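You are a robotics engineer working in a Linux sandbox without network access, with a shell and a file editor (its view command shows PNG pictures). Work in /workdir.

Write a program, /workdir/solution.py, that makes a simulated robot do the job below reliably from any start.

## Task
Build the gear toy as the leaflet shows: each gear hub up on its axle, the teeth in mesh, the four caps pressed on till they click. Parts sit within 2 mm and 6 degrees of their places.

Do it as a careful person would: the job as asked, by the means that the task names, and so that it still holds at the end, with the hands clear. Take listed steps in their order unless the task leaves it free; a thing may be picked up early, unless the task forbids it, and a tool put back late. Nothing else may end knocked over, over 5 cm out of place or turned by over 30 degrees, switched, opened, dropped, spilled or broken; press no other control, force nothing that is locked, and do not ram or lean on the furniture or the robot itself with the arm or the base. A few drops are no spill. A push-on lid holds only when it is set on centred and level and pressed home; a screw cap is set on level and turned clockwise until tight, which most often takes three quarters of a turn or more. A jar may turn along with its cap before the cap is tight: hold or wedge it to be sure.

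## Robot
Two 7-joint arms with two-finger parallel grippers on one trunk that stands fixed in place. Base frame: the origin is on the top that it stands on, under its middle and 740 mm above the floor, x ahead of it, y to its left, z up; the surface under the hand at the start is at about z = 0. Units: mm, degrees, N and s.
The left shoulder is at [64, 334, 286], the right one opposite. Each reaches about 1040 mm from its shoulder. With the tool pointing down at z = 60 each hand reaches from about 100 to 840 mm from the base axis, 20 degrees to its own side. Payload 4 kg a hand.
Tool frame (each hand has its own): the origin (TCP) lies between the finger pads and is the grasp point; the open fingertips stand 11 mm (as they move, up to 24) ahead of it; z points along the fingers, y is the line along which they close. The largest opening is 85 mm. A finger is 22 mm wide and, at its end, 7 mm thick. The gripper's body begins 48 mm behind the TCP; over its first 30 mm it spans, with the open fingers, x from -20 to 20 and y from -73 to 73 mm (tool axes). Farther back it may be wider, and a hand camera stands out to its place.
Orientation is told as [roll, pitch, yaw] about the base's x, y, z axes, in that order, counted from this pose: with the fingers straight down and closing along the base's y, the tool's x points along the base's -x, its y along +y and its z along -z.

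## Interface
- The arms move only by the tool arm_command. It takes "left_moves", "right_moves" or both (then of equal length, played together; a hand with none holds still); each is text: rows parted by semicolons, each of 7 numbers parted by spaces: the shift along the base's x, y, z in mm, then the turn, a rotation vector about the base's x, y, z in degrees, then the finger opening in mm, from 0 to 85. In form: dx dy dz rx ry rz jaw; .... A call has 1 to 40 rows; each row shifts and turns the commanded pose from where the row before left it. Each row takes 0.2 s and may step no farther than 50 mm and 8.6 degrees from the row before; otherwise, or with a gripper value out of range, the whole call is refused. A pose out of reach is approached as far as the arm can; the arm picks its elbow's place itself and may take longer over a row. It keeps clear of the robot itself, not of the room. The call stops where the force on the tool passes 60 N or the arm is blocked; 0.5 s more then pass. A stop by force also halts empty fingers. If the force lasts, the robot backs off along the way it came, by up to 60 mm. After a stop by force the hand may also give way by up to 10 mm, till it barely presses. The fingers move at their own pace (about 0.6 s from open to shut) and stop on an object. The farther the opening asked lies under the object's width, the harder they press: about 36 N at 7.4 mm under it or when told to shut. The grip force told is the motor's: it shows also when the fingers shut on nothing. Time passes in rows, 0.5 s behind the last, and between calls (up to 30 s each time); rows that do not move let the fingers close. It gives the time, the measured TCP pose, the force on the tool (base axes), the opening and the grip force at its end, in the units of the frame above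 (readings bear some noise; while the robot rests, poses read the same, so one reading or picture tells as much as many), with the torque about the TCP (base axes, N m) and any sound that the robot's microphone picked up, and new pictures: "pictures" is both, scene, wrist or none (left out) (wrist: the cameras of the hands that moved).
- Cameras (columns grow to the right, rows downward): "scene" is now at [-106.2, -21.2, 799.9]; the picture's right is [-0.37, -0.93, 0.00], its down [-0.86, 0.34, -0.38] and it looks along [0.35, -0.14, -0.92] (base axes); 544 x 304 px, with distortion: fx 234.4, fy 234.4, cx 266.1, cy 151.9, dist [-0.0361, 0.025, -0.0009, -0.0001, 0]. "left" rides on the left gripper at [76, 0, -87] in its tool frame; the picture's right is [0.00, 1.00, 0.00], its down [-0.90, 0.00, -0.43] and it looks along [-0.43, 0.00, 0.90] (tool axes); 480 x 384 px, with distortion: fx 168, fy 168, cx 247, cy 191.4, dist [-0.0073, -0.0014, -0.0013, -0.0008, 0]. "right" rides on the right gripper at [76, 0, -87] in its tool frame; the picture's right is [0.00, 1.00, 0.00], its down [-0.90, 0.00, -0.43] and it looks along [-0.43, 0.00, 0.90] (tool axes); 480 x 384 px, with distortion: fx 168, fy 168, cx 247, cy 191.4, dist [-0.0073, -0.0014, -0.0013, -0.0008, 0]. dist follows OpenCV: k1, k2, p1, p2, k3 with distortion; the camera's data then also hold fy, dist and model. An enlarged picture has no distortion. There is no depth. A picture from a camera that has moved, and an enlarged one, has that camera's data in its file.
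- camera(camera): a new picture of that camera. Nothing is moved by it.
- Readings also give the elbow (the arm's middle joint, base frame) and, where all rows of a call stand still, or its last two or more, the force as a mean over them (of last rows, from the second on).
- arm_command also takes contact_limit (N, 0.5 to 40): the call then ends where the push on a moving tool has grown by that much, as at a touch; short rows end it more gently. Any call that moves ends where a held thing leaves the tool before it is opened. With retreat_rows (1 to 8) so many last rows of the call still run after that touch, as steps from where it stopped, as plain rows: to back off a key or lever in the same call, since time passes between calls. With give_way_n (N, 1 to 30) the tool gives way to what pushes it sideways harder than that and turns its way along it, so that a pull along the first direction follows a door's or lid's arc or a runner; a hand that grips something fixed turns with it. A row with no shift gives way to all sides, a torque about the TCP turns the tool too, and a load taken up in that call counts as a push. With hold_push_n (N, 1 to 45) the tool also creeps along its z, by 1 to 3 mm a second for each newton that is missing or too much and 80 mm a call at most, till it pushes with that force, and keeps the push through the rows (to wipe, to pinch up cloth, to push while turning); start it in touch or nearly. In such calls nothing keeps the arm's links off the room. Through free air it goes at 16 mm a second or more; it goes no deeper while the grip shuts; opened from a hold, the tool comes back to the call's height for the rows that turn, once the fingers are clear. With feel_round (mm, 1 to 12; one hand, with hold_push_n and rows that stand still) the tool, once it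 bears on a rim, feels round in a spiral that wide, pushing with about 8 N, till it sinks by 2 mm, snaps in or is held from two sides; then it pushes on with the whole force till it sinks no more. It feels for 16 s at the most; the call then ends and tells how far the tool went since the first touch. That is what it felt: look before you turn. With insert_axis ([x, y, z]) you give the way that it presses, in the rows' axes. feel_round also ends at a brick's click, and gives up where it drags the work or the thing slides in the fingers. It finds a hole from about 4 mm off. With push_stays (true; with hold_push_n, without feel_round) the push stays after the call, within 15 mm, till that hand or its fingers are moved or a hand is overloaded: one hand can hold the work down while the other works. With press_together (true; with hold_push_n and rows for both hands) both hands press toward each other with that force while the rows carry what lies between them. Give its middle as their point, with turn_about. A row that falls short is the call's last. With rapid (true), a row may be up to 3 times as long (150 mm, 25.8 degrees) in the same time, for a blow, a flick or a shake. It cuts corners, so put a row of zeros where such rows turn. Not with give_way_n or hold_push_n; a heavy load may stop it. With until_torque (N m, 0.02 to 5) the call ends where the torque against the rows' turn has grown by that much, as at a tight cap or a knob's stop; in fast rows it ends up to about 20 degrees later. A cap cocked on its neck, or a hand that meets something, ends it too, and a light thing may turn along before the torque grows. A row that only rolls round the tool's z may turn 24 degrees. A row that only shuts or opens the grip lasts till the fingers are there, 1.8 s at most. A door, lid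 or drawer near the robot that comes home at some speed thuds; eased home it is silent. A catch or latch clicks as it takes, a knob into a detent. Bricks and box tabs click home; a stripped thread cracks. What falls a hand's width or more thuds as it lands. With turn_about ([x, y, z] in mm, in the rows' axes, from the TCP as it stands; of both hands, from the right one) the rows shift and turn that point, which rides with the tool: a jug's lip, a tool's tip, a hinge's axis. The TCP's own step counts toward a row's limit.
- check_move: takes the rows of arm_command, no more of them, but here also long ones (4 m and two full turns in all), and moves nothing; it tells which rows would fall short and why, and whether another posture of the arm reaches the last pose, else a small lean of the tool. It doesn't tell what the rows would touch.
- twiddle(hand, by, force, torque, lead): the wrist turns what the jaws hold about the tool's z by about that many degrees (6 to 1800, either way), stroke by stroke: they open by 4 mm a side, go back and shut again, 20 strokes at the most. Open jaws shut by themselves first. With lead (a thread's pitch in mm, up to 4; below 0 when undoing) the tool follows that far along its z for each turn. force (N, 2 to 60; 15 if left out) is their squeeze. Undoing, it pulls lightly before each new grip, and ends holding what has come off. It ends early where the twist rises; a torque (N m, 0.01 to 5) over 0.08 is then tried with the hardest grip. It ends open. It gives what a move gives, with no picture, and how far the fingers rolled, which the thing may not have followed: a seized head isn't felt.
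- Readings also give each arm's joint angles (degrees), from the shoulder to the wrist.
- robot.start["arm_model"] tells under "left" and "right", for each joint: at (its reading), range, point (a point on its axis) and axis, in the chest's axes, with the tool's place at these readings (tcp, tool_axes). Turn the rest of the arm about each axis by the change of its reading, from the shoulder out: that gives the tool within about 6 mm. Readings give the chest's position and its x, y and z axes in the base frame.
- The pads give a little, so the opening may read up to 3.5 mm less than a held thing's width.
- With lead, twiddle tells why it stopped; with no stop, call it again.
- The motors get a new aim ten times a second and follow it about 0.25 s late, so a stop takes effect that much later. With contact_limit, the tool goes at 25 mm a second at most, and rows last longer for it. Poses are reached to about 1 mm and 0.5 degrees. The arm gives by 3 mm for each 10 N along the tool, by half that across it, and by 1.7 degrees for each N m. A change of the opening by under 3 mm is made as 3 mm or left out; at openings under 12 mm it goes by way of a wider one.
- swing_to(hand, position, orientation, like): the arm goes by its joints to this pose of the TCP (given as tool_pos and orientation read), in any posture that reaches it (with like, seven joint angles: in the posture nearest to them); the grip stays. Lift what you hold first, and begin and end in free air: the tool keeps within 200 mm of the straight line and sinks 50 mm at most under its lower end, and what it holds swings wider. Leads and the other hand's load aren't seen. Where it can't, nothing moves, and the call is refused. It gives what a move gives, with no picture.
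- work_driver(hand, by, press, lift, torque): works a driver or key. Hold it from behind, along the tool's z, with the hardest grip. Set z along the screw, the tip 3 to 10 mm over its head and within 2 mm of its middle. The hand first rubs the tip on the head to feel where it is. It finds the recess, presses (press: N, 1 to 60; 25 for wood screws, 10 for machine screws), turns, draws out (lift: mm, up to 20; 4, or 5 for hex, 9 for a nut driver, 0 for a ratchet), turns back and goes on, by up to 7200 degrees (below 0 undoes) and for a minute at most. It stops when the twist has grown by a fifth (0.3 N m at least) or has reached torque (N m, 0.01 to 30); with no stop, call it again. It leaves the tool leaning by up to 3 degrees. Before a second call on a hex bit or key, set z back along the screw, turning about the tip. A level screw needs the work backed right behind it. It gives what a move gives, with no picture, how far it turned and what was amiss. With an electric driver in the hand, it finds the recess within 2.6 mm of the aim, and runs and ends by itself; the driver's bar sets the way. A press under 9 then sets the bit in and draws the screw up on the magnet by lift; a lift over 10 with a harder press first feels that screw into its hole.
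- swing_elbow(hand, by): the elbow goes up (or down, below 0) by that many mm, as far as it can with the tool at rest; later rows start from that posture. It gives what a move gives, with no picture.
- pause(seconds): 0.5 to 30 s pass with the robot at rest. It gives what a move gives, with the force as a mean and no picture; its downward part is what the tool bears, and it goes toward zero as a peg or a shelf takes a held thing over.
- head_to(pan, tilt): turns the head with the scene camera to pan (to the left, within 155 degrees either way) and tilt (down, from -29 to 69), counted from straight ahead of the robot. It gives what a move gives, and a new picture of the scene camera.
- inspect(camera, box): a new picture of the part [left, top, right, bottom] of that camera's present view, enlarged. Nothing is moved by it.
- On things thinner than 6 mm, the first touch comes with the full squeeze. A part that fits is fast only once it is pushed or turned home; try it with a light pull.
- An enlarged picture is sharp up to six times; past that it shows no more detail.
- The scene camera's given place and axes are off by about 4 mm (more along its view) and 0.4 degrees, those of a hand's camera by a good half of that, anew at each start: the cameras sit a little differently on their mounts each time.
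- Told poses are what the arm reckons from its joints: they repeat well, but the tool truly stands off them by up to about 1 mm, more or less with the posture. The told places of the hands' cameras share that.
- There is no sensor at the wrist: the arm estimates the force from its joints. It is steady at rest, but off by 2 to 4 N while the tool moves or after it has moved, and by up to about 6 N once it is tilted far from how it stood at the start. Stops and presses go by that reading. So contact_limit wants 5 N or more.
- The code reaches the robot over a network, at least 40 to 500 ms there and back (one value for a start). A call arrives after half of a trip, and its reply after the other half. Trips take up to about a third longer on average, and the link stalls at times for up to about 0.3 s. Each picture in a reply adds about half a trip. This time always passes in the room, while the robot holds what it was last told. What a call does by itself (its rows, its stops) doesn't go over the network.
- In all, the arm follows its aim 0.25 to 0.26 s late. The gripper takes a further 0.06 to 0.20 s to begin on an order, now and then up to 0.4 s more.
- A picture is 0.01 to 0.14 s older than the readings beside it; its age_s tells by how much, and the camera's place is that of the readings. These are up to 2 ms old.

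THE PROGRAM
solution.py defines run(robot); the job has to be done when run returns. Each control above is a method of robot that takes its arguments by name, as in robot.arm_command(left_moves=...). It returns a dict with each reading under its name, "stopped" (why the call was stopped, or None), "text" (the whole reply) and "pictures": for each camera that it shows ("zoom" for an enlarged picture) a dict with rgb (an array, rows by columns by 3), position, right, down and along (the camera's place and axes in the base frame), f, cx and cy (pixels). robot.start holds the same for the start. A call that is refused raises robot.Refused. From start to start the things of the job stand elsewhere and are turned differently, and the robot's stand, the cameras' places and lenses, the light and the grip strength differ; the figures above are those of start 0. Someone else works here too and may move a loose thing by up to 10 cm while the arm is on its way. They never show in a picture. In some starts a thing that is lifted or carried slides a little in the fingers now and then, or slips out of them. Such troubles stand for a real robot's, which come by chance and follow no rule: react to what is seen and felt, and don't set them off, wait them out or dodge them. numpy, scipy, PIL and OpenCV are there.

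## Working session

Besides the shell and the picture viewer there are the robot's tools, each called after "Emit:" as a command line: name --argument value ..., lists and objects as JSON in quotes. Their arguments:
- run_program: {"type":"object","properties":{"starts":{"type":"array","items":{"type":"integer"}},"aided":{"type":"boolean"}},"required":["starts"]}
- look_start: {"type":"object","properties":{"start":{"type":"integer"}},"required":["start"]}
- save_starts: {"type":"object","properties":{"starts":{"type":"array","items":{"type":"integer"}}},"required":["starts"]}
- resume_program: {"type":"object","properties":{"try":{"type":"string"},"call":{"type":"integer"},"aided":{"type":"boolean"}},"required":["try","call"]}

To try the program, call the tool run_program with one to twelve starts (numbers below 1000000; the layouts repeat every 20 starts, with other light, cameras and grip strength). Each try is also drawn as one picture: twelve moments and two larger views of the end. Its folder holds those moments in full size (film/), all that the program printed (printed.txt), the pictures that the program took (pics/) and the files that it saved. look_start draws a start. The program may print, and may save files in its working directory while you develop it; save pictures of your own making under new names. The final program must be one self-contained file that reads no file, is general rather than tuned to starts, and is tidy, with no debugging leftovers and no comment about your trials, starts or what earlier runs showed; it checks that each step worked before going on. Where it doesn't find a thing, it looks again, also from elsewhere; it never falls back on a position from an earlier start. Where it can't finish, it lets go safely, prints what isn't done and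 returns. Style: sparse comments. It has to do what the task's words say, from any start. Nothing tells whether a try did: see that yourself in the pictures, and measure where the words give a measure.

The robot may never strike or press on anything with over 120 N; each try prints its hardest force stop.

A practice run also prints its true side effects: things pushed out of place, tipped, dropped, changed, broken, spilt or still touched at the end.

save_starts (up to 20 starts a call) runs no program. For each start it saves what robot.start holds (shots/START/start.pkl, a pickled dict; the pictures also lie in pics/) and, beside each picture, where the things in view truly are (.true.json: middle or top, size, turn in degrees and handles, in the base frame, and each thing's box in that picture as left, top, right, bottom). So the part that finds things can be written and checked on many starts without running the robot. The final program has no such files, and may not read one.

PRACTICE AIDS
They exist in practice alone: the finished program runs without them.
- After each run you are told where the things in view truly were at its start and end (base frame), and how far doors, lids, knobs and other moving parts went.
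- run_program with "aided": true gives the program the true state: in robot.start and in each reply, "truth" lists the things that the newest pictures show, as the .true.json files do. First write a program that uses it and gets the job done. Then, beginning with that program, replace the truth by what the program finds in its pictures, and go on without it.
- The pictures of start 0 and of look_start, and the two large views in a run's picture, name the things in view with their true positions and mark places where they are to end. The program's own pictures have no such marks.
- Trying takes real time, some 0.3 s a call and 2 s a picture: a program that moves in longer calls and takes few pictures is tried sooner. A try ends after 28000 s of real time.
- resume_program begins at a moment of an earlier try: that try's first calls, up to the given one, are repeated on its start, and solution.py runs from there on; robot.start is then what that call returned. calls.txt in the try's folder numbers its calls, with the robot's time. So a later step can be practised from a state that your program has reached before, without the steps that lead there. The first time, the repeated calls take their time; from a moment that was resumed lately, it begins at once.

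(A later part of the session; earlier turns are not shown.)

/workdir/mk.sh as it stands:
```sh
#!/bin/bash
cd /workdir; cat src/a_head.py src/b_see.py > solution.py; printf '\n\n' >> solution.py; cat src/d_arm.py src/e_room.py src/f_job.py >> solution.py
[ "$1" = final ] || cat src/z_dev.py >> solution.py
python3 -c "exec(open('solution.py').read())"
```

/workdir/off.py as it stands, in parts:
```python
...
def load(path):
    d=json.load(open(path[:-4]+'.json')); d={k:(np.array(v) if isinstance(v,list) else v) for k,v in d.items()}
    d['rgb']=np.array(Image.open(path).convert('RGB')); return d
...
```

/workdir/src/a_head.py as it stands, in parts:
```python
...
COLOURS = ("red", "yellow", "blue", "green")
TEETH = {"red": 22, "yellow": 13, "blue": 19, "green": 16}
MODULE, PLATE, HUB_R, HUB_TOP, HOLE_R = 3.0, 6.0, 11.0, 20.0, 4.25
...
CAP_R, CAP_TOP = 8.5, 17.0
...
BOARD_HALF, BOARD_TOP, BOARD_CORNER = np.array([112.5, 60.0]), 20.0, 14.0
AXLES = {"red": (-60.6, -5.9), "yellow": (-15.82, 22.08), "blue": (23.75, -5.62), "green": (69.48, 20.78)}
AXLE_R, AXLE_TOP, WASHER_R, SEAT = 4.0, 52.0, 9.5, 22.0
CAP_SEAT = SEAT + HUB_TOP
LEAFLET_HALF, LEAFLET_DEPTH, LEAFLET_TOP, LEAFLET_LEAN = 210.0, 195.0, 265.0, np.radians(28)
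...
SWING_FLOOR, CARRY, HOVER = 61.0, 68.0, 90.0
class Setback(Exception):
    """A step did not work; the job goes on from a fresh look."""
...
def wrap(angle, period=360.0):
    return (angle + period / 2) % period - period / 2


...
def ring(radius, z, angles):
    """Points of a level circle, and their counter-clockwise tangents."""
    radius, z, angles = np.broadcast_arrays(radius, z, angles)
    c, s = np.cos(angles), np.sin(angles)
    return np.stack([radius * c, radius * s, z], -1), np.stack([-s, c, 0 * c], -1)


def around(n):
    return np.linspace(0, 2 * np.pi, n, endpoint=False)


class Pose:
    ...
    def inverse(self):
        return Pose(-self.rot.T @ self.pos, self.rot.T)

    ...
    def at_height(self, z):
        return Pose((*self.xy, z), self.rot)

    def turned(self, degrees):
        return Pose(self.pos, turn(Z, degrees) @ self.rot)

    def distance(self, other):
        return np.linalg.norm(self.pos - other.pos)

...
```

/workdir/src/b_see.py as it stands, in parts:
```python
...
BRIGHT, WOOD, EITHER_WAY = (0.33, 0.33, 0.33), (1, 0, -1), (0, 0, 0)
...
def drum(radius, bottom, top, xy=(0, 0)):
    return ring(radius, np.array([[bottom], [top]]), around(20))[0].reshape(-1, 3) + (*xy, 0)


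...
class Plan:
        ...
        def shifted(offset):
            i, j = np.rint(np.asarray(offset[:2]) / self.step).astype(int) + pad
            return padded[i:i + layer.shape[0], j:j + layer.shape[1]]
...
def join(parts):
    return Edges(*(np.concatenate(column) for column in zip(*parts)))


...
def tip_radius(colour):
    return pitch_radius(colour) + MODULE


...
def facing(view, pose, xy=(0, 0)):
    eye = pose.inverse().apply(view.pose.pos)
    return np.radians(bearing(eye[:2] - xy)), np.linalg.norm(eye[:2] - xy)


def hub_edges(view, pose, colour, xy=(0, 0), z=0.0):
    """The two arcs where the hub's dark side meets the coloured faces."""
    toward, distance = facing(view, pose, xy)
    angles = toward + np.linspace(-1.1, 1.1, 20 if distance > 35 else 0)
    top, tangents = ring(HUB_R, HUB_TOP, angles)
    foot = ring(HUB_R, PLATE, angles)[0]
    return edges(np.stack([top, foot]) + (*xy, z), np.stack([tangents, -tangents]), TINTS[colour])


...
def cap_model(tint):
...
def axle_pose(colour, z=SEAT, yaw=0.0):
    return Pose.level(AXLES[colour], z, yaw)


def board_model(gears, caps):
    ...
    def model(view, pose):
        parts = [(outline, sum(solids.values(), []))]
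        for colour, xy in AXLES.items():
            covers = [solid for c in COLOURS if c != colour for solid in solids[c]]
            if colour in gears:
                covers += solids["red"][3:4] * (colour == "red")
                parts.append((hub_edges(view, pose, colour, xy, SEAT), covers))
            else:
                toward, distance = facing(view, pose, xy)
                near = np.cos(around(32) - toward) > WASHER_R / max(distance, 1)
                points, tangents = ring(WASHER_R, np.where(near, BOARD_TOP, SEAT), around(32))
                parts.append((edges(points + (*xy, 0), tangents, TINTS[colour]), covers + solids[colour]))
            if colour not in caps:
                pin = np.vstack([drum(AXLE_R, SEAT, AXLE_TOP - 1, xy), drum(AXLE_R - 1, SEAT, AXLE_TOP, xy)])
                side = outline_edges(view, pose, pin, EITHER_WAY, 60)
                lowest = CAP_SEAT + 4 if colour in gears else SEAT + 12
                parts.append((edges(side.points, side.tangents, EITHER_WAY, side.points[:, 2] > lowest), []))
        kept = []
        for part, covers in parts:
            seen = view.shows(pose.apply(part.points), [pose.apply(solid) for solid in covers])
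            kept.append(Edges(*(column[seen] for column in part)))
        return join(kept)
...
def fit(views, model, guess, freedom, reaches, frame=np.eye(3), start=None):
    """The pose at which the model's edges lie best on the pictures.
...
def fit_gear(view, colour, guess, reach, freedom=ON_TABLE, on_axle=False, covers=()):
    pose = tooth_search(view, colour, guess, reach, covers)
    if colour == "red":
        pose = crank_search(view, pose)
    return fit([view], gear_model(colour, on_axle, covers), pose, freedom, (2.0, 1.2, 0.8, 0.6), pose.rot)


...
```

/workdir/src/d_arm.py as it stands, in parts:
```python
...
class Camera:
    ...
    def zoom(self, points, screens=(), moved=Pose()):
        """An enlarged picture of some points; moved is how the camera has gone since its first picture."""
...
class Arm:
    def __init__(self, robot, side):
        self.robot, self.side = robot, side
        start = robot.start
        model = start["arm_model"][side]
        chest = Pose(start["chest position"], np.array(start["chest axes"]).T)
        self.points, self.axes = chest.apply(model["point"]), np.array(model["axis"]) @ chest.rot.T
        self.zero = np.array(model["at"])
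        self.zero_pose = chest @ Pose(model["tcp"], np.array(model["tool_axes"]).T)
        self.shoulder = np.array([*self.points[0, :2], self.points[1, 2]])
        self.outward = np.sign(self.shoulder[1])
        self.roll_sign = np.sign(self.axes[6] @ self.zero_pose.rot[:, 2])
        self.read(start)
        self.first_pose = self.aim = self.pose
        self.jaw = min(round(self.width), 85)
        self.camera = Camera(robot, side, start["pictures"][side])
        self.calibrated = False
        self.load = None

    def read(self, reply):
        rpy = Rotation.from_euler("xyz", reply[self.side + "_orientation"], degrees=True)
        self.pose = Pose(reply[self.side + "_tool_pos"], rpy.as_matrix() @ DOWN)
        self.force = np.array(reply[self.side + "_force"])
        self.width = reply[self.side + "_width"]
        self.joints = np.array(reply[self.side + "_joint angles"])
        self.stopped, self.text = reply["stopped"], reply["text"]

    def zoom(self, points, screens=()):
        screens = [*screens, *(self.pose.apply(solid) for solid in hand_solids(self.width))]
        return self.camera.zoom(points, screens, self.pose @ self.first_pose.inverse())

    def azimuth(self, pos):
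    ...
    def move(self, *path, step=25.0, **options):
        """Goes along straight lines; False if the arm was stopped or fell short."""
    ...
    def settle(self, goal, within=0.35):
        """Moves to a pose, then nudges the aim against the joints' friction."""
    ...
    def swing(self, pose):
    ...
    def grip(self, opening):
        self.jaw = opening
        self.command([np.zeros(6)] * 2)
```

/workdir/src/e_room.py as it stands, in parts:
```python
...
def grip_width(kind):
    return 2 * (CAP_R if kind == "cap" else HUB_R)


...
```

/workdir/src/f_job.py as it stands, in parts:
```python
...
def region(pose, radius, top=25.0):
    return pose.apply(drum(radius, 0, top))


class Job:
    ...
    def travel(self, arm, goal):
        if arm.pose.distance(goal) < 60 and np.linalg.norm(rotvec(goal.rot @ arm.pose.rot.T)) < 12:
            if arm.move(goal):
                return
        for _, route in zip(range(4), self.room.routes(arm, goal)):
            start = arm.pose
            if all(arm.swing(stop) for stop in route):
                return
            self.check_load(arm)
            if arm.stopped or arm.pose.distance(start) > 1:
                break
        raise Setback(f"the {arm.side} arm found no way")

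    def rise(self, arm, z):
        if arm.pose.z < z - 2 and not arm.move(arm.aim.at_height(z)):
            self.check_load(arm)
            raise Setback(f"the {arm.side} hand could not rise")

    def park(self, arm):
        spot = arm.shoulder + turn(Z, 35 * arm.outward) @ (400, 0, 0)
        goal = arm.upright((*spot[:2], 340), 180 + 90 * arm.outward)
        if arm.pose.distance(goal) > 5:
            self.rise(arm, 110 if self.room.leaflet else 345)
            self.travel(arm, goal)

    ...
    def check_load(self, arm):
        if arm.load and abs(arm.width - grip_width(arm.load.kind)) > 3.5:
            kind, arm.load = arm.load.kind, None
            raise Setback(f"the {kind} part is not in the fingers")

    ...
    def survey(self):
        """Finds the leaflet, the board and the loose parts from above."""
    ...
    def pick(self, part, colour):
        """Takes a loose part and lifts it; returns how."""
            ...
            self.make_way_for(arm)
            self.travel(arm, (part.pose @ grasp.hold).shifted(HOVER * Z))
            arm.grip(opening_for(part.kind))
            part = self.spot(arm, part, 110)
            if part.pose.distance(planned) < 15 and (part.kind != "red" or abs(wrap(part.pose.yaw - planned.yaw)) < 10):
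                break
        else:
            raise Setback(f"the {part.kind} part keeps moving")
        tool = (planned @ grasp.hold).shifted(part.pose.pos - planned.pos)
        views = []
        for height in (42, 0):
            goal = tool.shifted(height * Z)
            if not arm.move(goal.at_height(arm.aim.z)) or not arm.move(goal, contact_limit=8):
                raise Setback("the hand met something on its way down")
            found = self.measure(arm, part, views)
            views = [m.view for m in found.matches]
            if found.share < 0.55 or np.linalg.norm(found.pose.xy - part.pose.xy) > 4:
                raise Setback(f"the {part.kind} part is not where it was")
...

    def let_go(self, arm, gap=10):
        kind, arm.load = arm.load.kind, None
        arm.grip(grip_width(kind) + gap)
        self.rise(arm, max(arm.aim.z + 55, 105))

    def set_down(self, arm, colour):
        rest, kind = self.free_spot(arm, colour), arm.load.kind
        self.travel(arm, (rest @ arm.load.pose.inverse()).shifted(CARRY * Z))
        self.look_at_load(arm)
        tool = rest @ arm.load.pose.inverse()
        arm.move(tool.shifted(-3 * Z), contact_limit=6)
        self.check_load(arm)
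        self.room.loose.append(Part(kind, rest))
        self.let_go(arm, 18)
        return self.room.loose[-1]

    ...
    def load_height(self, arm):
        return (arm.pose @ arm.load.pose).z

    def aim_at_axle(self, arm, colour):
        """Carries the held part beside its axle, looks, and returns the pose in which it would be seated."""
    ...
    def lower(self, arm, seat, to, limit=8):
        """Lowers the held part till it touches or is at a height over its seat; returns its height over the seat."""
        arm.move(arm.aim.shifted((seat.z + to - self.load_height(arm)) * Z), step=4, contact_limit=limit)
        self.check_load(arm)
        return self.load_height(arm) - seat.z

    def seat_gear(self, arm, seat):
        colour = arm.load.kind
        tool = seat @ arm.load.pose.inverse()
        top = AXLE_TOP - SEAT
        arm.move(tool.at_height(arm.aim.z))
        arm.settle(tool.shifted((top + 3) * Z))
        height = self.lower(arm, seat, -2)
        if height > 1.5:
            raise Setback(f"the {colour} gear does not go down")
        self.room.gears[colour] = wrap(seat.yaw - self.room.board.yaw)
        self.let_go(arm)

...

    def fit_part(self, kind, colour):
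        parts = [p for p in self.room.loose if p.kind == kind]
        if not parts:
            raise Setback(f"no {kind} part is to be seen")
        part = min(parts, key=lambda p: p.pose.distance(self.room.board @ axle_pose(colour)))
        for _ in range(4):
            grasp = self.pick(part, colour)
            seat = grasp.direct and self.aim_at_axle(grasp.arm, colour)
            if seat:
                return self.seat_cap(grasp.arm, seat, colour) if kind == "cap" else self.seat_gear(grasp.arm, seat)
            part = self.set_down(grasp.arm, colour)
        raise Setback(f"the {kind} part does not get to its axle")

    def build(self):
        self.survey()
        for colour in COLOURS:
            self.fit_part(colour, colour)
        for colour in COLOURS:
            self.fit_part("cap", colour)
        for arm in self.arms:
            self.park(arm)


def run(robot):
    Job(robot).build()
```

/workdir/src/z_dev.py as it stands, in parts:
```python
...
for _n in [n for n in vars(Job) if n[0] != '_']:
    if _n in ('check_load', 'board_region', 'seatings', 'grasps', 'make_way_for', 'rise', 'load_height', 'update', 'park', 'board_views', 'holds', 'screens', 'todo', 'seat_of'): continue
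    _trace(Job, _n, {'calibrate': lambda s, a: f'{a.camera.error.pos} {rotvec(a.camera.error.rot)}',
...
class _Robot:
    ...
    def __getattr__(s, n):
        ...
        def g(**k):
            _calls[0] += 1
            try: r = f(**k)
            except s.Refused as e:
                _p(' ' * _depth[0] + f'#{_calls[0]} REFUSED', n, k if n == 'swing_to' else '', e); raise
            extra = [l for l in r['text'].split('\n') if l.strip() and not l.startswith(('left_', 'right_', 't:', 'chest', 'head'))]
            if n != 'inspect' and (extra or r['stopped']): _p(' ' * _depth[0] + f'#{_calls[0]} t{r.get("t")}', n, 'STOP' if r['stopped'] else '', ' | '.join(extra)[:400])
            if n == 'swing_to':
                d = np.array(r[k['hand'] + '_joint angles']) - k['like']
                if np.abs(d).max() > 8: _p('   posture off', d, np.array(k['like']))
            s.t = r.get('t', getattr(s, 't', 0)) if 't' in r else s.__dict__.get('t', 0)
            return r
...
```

```bash
cd /workdir && python3 - <<'E'
def sub(fn,*pairs):
    s=open(fn).read()
    for a,b in pairs:
        assert a in s,(fn,a)
        s=s.replace(a,b)
    open(fn,'w').write(s)
open('ed.py','w').write('''def sub(fn,*pairs):
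    s=open(fn).read()
    for a,b in pairs:
        assert s.count(a)==1,(fn,s.count(a),a)
        s=s.replace(a,b)
    open(fn,'w').write(s)
def between(fn,a,b,new):
    s=open(fn).read(); assert s.count(a)==1,(s.count(a),a); i=s.index(a); j=s.index(b,i+1) if b else len(s)
    open(fn,'w').write(s[:i]+new+s[j:])
''')
exec(open('ed.py').read())
sub('src/a_head.py',('4.0, 52.0, 9.5, 22.0','4.0, 52.0, 9.15, 22.0'),('CAP_SEAT = SEAT + HUB_TOP','CAP_SEAT = 43.5'))
sub('src/b_see.py',('''                toward, distance = facing(view, pose, xy)
                near = np.cos(around(32) - toward) > WASHER_R / max(distance, 1)
                points, tangents = ring(WASHER_R, np.where(near, BOARD_TOP, SEAT), around(32))
''','''                points, tangents = ring(WASHER_R, SEAT - 0.4, around(32))
'''),("lowest = CAP_SEAT + 4 if","lowest = CAP_SEAT + 2 if"))
sub('src/d_arm.py',('''        return self.camera.zoom(points, screens, self.pose @ self.first_pose.inverse())
''','''        view = self.camera.zoom(points, screens, self.pose @ self.mount @ self.camera.whole.told.inverse())
        self.pose = view.told @ self.mount.inverse()
        return view
'''),('self.first_pose = self.aim = self.pose','self.aim = self.pose'),
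('''        self.calibrated = False
''','''        self.mount = self.pose.inverse() @ self.camera.whole.told
        self.calibrated = False
'''))
F='src/f_job.py'
sub(F,('''            if all(arm.swing(stop) for stop in route):
                return
''','''            if all(arm.swing(stop) for stop in route) and arm.move(goal):
                return
'''),('@ (400, 0, 0)','@ (420, 0, 0)'),
('''        tool = (planned @ grasp.hold).shifted(part.pose.pos - planned.pos)
''','''        tool = (planned @ grasp.hold).shifted(part.pose.at_height(0).pos - planned.pos)
'''))
between(F,'    def let_go(','    def set_down(','''    def let_go(self, arm, gap=10):
        width, arm.load = grip_width(arm.load.kind), None
        for opening in (width - 2, width + 2, width + gap):
            arm.grip(opening)
        self.rise(arm, max(arm.aim.z + 55, 105))

''')
between(F,'    def seat_gear(','    def fit_part(','''    def thread(self, arm, seat):
        """Brings the held part's hole over the axle's end; False if it stands on the axle instead."""
        tool, top = seat @ arm.load.pose.inverse(), AXLE_TOP - seat.z
        if not (arm.move(tool.at_height(arm.aim.z), contact_limit=15) and arm.settle(tool.shifted((top + 3) * Z))):
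            self.check_load(arm)
            return False
        return self.lower(arm, seat, top - 5) < top - 2.5

    def seat_gear(self, arm, seat, colour):
        height = self.lower(arm, seat, -0.5)
        for step in (0.15, -0.3, 0.45, -0.6, 0.8):
            if height < 2.5:
                break
            arm.move(arm.aim.shifted(1.5 * Z))
            arm.move(self.spun(arm, step * 360 / TEETH[colour]))
            height = self.lower(arm, seat, -0.5)
        if height >= 2.5:
            return False
        self.room.gears[colour] = wrap((arm.pose @ arm.load.pose).yaw - self.room.board.yaw)
        self.let_go(arm)
        return True

    def spun(self, arm, degrees):
        """The aim, turned about the held part's axis."""
        return (arm.aim @ arm.load.pose).turned(degrees) @ arm.load.pose.inverse()

    def seat_cap(self, arm, seat, colour):
        for limit in (10, 18, 28, 40):
            self.lower(arm, seat, -4 - 0.4 * limit, limit)
            if "snap" in arm.text:
                self.lower(arm, seat, -4, 12)
                break
        self.room.caps.add(colour)
        self.let_go(arm, 6)
        return True

    def inspect_axle(self, arm, colour):
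        room = self.room
        seat = room.board @ axle_pose(colour, SEAT, room.gears[colour])
        view = arm.zoom(region(seat, tip_radius(colour) + 5, 38))
        covers = [drum(CAP_R, CAP_SEAT, CAP_SEAT + CAP_TOP, seat.xy)]
        gear = fit_gear(view, colour, seat, 2, (2, 2, 4, 1, 1, 9), True, covers)
        cap = None
        if colour in room.caps:
            cap = fit([view], cap_model(EITHER_WAY), gear.pose.shifted((CAP_SEAT - SEAT) * Z), (0.2, 0.2, 3, 0.1, 0.1, 0.1), (2, 1.2, 0.8))
        room.gears[colour] = wrap(gear.pose.yaw - room.board.yaw)
        return gear, cap

''')
between(F,'    def fit_part(',None,'''    def fit_part(self, kind, colour):
        parts = [p for p in self.room.loose if p.kind == kind]
        if not parts:
            raise Setback(f"no {kind} part is to be seen")
        part = min(parts, key=lambda p: p.pose.distance(self.room.board @ axle_pose(colour)))
        finish = self.seat_cap if kind == "cap" else self.seat_gear
        for _ in range(4):
            grasp = self.pick(part, colour)
            arm = grasp.arm
            for _ in range(2 * grasp.direct):
                seat = self.aim_at_axle(arm, colour)
                if seat and self.thread(arm, seat) and finish(arm, seat, colour):
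                    return self.inspect_axle(arm, colour)
                self.rise(arm, arm.aim.z + CARRY - self.load_height(arm))
            part = self.set_down(arm, colour)
        raise Setback(f"the {kind} part does not get onto its axle")

    def todo(self):
        room = self.room
        return [(c, c) for c in COLOURS if c not in room.gears] + [("cap", c) for c in COLOURS if c not in room.caps]

    def clear_hands(self):
        for arm in self.arms:
            if arm.load:
                self.check_load(arm)
                self.rise(arm, arm.aim.z + CARRY - self.load_height(arm))
                self.set_down(arm, self.todo()[0][1])

    def build(self):
        for _ in range(4):
            try:
                self.clear_hands()
                self.survey()
                while self.todo():
                    self.fit_part(*self.todo()[0])
                break
            except Setback as setback:
                print("Setback:", setback)
                for arm in self.arms:
                    if arm.pose.z < 200:
                        arm.zoom(region(arm.pose.at_height(0), 130))
        for arm in self.arms:
            self.park(arm)
        print("left to do", self.todo())


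def run(robot):
    Job(robot).build()
''')
sub('src/z_dev.py',("'seat_of')","'seat_of', 'spun', 'fit_board', 'calibrate_all', 'clear_hands')"),
("if l.strip() and not l.startswith(('left_', 'right_', 't:', 'chest', 'head'))]","if l.strip() and 'joints allow' not in l and not l.startswith(('left_', 'right_', 't:', 'chest', 'head'))]"),
("' | '.join(extra)[:400]","' | '.join(extra).replace('the force on the tool changed by as much as was asked; the commanded pose now lies on the row\\'s line, as far along as the tool got', 'contact')[:400]"))
E
./mk.sh
```

```text
(no output)
```

Emit:
run_program --starts '[1,2,3,4,6,7]'

```text
start 1: the program ran to its end; ended at 874 s after 579 calls; force stops 0; side effects: none; picture: runs/010_start1/film.png
truly, at the start (base frame, mm): gear board middle [291.0, 27.0, 26.0], turned -103.0 degrees; red gear middle [381.0, -167.0, 17.0], turned 22.0 degrees; yellow gear middle [152.0, -163.0, 10.0], turned 114.0 degrees; blue gear middle [250.0, 281.0, 10.0], turned -66.0 degrees; green gear middle [484.0, 185.0, 10.0], turned 75.0 degrees; axle cap middle [422.0, 142.0, 9.0], turned 1.0 degrees; axle cap middle [241.0, 185.0, 9.0], turned 128.0 degrees; axle cap middle [484.0, 39.0, 9.0], turned -177.0 degrees; axle cap middle [300.0, -187.0, 9.0], turned 88.0 degrees; leaflet middle [629.0, 50.0, 133.0], turned -90.0 degrees; top plate middle [375.0, 535.0, 24.0], turned -86.0 degrees
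truly, at the end (base frame, mm): gear board middle [289.0, 26.0, 26.0], turned -103.0 degrees; red gear middle [296.0, 86.0, 39.0], turned -105.0 degrees; yellow gear middle [314.0, 36.0, 32.0], turned -42.0 degrees; blue gear middle [278.0, 4.0, 32.0], turned -90.0 degrees; green gear middle [294.0, -47.0, 32.0], turned 118.0 degrees; axle cap middle [314.0, 36.0, 52.0], turned -94.0 degrees; axle cap middle [296.0, 86.0, 52.0], turned 132.0 degrees; axle cap middle [294.0, -47.0, 52.0], turned 171.0 degrees; axle cap middle [278.0, 4.0, 52.0], turned 123.0 degrees; lantern rib middle [410.0, 673.0, 75.0], turned -90.0 degrees; lantern rib middle [365.0, 673.0, 75.0], turned -90.0 degrees; lantern rib middle [320.0, 673.0, 75.0], turned -90.0 degrees; top plate middle [375.0, 535.0, 24.0], turned -86.0 degrees; white base middle [311.0, -825.0, 18.0], turned -92.0 degrees; leaflet middle [629.0, 850.0, 133.0], turned -90.0 degrees
Setback: the blue part is not in the fingers
Setback: the cap part is not where it was
left to do []
calls 579 time 874.4 cpu 24

start 2: the program ran to its end; ended at 1399 s after 1049 calls; force stops 0; side effects: none; picture: runs/010_start2/film.png
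truly, at the start (base frame, mm): gear board middle [280.0, 51.0, 26.0], turned -177.0 degrees; red gear middle [197.0, -237.0, 17.0], turned -108.0 degrees; yellow gear middle [308.0, -208.0, 10.0], turned -49.0 degrees; blue gear middle [251.0, 251.0, 10.0], turned -15.0 degrees; green gear middle [382.0, 261.0, 10.0], turned 53.0 degrees; axle cap middle [481.0, 305.0, 9.0], turned 165.0 degrees; axle cap middle [383.0, 406.0, 9.0], turned 140.0 degrees; axle cap middle [393.0, -300.0, 9.0], turned -7.0 degrees; axle cap middle [307.0, -73.0, 9.0], turned 43.0 degrees; leaflet middle [550.0, -37.0, 133.0], turned -90.0 degrees; top plate middle [325.0, 535.0, 24.0], turned -86.0 degrees; lantern rib middle [360.0, 673.0, 75.0], turned -90.0 degrees; lantern rib middle [315.0, 673.0, 75.0], turned -90.0 degrees
truly, at the end (base frame, mm): gear board middle [283.0, 54.0, 26.0], turned -177.0 degrees; red gear middle [343.0, 63.0, 39.0], turned 175.0 degrees; yellow gear middle [301.0, 33.0, 37.0], turned -34.0 degrees; blue gear middle [259.0, 58.0, 32.0], turned 46.0 degrees; green gear middle [215.0, 29.0, 32.0], turned 87.0 degrees; axle cap middle [300.0, 33.0, 55.0], turned 69.0 degrees; axle cap middle [259.0, 58.0, 52.0], turned 78.0 degrees; axle cap middle [215.0, 29.0, 52.0], turned 52.0 degrees; axle cap middle [343.0, 63.0, 52.0], turned 98.0 degrees; lantern rib middle [360.0, 673.0, 75.0], turned -90.0 degrees; lantern rib middle [315.0, 673.0, 75.0], turned -90.0 degrees; lantern rib middle [270.0, 673.0, 75.0], turned -90.0 degrees; top plate middle [325.0, 535.0, 24.0], turned -86.0 degrees; leaflet middle [579.0, 850.0, 133.0], turned -90.0 degrees; white base middle [261.0, -825.0, 18.0], turned -92.0 degrees; lantern base middle [285.0, 850.0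, 78.0], turned -90.0 degrees
Setback: the yellow part does not get onto its axle
Setback: the blue part does not get onto its axle
Setback: the blue part does not get onto its axle
left to do []
calls 1049 time 1399.0 cpu 39

start 3: the program ran to its end; ended at 1337 s after 780 calls; force stops 0; side effects: none; picture: runs/010_start3/film.png
truly, at the start (base frame, mm): gear board middle [215.0, -42.0, 26.0], turned 124.0 degrees; red gear middle [381.0, -197.0, 17.0], turned 177.0 degrees; yellow gear middle [258.0, -231.0, 10.0], turned 43.0 degrees; blue gear middle [402.0, 95.0, 10.0], turned 124.0 degrees; green gear middle [275.0, 218.0, 10.0], turned -123.0 degrees; axle cap middle [144.0, 131.0, 9.0], turned -167.0 degrees; axle cap middle [174.0, 172.0, 9.0], turned 0.0 degrees; axle cap middle [412.0, -10.0, 9.0], turned -68.0 degrees; axle cap middle [461.0, -263.0, 9.0], turned 134.0 degrees; leaflet middle [573.0, 23.0, 133.0], turned -90.0 degrees; top plate middle [325.0, 485.0, 24.0], turned -86.0 degrees
truly, at the end (base frame, mm): gear board middle [215.0, -42.0, 26.0], turned 124.0 degrees; red gear middle [254.0, -89.0, 39.0], turned 122.0 degrees; yellow gear middle [131.0, -121.0, 10.0], turned -118.0 degrees; blue gear middle [402.0, 95.0, 10.0], turned 124.0 degrees; green gear middle [275.0, 218.0, 10.0], turned -123.0 degrees; axle cap middle [144.0, 131.0, 9.0], turned -167.0 degrees; axle cap middle [174.0, 172.0, 9.0], turned 0.0 degrees; axle cap middle [412.0, -10.0, 9.0], turned -68.0 degrees; axle cap middle [461.0, -263.0, 9.0], turned 134.0 degrees; lantern rib middle [360.0, 623.0, 75.0], turned -90.0 degrees; lantern rib middle [315.0, 623.0, 75.0], turned -90.0 degrees; lantern rib middle [270.0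, 623.0, 75.0], turned -90.0 degrees; top plate middle [325.0, 485.0, 24.0], turned -86.0 degrees; leaflet middle [579.0, 800.0, 133.0], turned -90.0 degrees
Setback: the yellow part does not get onto its axle
Setback: the yellow part does not get onto its axle
Setback: the yellow part does not get onto its axle
Setback: the yellow part does not get onto its axle
left to do [('yellow', 'yellow'), ('blue', 'blue'), ('green', 'green'), ('cap', 'red'), ('cap', 'yellow'), ('cap', 'blue'), ('cap', 'green')]
calls 780 time 1336.3 cpu 31

start 4: the program ran to its end; ended at 823 s after 478 calls; force stops 0; side effects: none; picture: runs/010_start4/film.png
truly, at the start (base frame, mm): gear board middle [330.0, 67.0, 26.0], turned 179.0 degrees; red gear middle [415.0, -122.0, 17.0], turned -25.0 degrees; yellow gear middle [214.0, -329.0, 10.0], turned -66.0 degrees; blue gear middle [261.0, 220.0, 10.0], turned 69.0 degrees; green gear middle [470.0, 355.0, 10.0], turned 3.0 degrees; axle cap middle [488.0, -46.0, 9.0], turned 29.0 degrees; axle cap middle [338.0, 211.0, 9.0], turned 21.0 degrees; axle cap middle [422.0, -228.0, 9.0], turned -101.0 degrees; axle cap middle [356.0, -286.0, 9.0], turned 73.0 degrees; leaflet middle [620.0, 43.0, 133.0], turned -89.0 degrees; top plate middle [375.0, 535.0, 24.0], turned -86.0 degrees
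truly, at the end (base frame, mm): gear board middle [328.0, 66.0, 26.0], turned 179.0 degrees; red gear middle [389.0, 72.0, 39.0], turned 177.0 degrees; yellow gear middle [343.0, 44.0, 32.0], turned -147.0 degrees; blue gear middle [249.0, 209.0, 10.0], turned 28.0 degrees; green gear middle [470.0, 355.0, 10.0], turned 3.0 degrees; axle cap middle [488.0, -46.0, 9.0], turned 29.0 degrees; axle cap middle [338.0, 211.0, 9.0], turned 21.0 degrees; axle cap middle [422.0, -228.0, 9.0], turned -101.0 degrees; axle cap middle [356.0, -286.0, 9.0], turned 73.0 degrees; lantern rib middle [410.0, 673.0, 75.0], turned -90.0 degrees; lantern rib middle [365.0, 673.0, 75.0], turned -90.0 degrees; lantern rib middle [320.0, 673.0, 75.0], turned -90.0 degrees; top plate middle [375.0, 535.0, 24.0], turned -86.0 degrees; white base middle [311.0, -825.0, 18.0], turned -92.0 degrees; leaflet middle [629.0, 850.0, 133.0], turned -90.0 degrees; lantern base middle [335.0, 850.0, 78.0], turned -90.0 degrees
Setback: the board is not where it was
Setback: the red part does not get onto its axle
Setback: the yellow part does not get onto its axle
Setback: the blue part is not in the fingers
left to do [('blue', 'blue'), ('green', 'green'), ('cap', 'red'), ('cap', 'yellow'), ('cap', 'blue'), ('cap', 'green')]
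calls 478 time 822.6 cpu 25

start 6: the program ran to its end; ended at 556 s after 322 calls; force stops 0; side effects: none; picture: runs/010_start6/film.png
truly, at the start (base frame, mm): gear board middle [249.0, -30.0, 26.0], turned -8.0 degrees; red gear middle [453.0, -58.0, 17.0], turned 149.0 degrees; yellow gear middle [477.0, -163.0, 10.0], turned 131.0 degrees; blue gear middle [551.0, 276.0, 10.0], turned 102.0 degrees; green gear middle [431.0, 125.0, 10.0], turned -148.0 degrees; axle cap middle [453.0, 231.0, 9.0], turned -54.0 degrees; axle cap middle [386.0, 307.0, 9.0], turned 40.0 degrees; axle cap middle [295.0, -361.0, 9.0], turned 51.0 degrees; axle cap middle [322.0, -274.0, 9.0], turned -36.0 degrees; leaflet middle [629.0, -50.0, 133.0], turned -90.0 degrees; top plate middle [375.0, 435.0, 24.0], turned -86.0 degrees
truly, at the end (base frame, mm): gear board middle [248.0, -29.0, 26.0], turned -8.0 degrees; red gear middle [187.0, -27.0, 39.0], turned -21.0 degrees; yellow gear middle [235.0, -5.0, 32.0], turned -38.0 degrees; blue gear middle [270.0, -38.0, 32.0], turned -85.0 degrees; green gear middle [319.0, -18.0, 32.0], turned 92.0 degrees; axle cap middle [235.0, -5.0, 52.0], turned -134.0 degrees; axle cap middle [319.0, -18.0, 52.0], turned -25.0 degrees; axle cap middle [270.0, -38.0, 52.0], turned 52.0 degrees; axle cap middle [187.0, -27.0, 52.0], turned -74.0 degrees; lantern rib middle [410.0, 573.0, 75.0], turned -90.0 degrees; lantern rib middle [365.0, 573.0, 75.0], turned -90.0 degrees; lantern rib middle [320.0, 573.0, 75.0], turned -90.0 degrees; top plate middle [375.0, 435.0, 24.0], turned -86.0 degrees; lantern base middle [335.0, 750.0, 78.0], turned -90.0 degrees; leaflet middle [629.0, 750.0, 133.0],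 turned -90.0 degrees
left to do []
calls 322 time 556.3 cpu 13

start 7: the program ran to its end; ended at 1124 s after 805 calls; force stops 0; side effects: none; picture: runs/010_start7/film.png
truly, at the start (base frame, mm): gear board middle [366.0, 103.0, 26.0], turned -91.0 degrees; red gear middle [229.0, -46.0, 17.0], turned 178.0 degrees; yellow gear middle [492.0, -161.0, 10.0], turned -145.0 degrees; blue gear middle [235.0, 173.0, 10.0], turned 94.0 degrees; green gear middle [336.0, 309.0, 10.0], turned -170.0 degrees; axle cap middle [384.0, 443.0, 9.0], turned 85.0 degrees; axle cap middle [229.0, 294.0, 9.0], turned -78.0 degrees; axle cap middle [488.0, 156.0, 9.0], turned 114.0 degrees; axle cap middle [330.0, -205.0, 9.0], turned -91.0 degrees; leaflet middle [629.0, 100.0, 133.0], turned -90.0 degrees; top plate middle [375.0, 585.0, 24.0], turned -86.0 degrees
truly, at the end (base frame, mm): gear board middle [369.0, 104.0, 26.0], turned -91.0 degrees; red gear middle [364.0, 165.0, 39.0], turned -99.0 degrees; yellow gear middle [392.0, 119.0, 32.0], turned -19.0 degrees; blue gear middle [363.0, 80.0, 32.0], turned 84.0 degrees; green gear middle [388.0, 34.0, 32.0], turned -42.0 degrees; axle cap middle [384.0, 443.0, 9.0], turned 85.0 degrees; axle cap middle [252.0, 121.0, 9.0], turned 65.0 degrees; axle cap middle [365.0, 164.0, 52.0], turned -120.0 degrees; axle cap middle [330.0, -205.0, 9.0], turned -91.0 degrees; lantern rib middle [410.0, 723.0, 75.0], turned -90.0 degrees; lantern rib middle [365.0, 723.0, 75.0], turned -90.0 degrees; top plate middle [375.0, 585.0, 24.0], turned -86.0 degrees; white base middle [311.0, -775.0, 18.0], turned -92.0 degrees; white base middle [219.0, -775.0, 18.0], turned -88.0 degrees
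Setback: the cap part is not where it was
Setback: the cap part does not get onto its axle
Setback: the cap part does not get onto its axle
Setback: the cap part does not get onto its axle
left to do [('cap', 'yellow'), ('cap', 'blue'), ('cap', 'green')]
calls 805 time 1123.7 cpu 33
```

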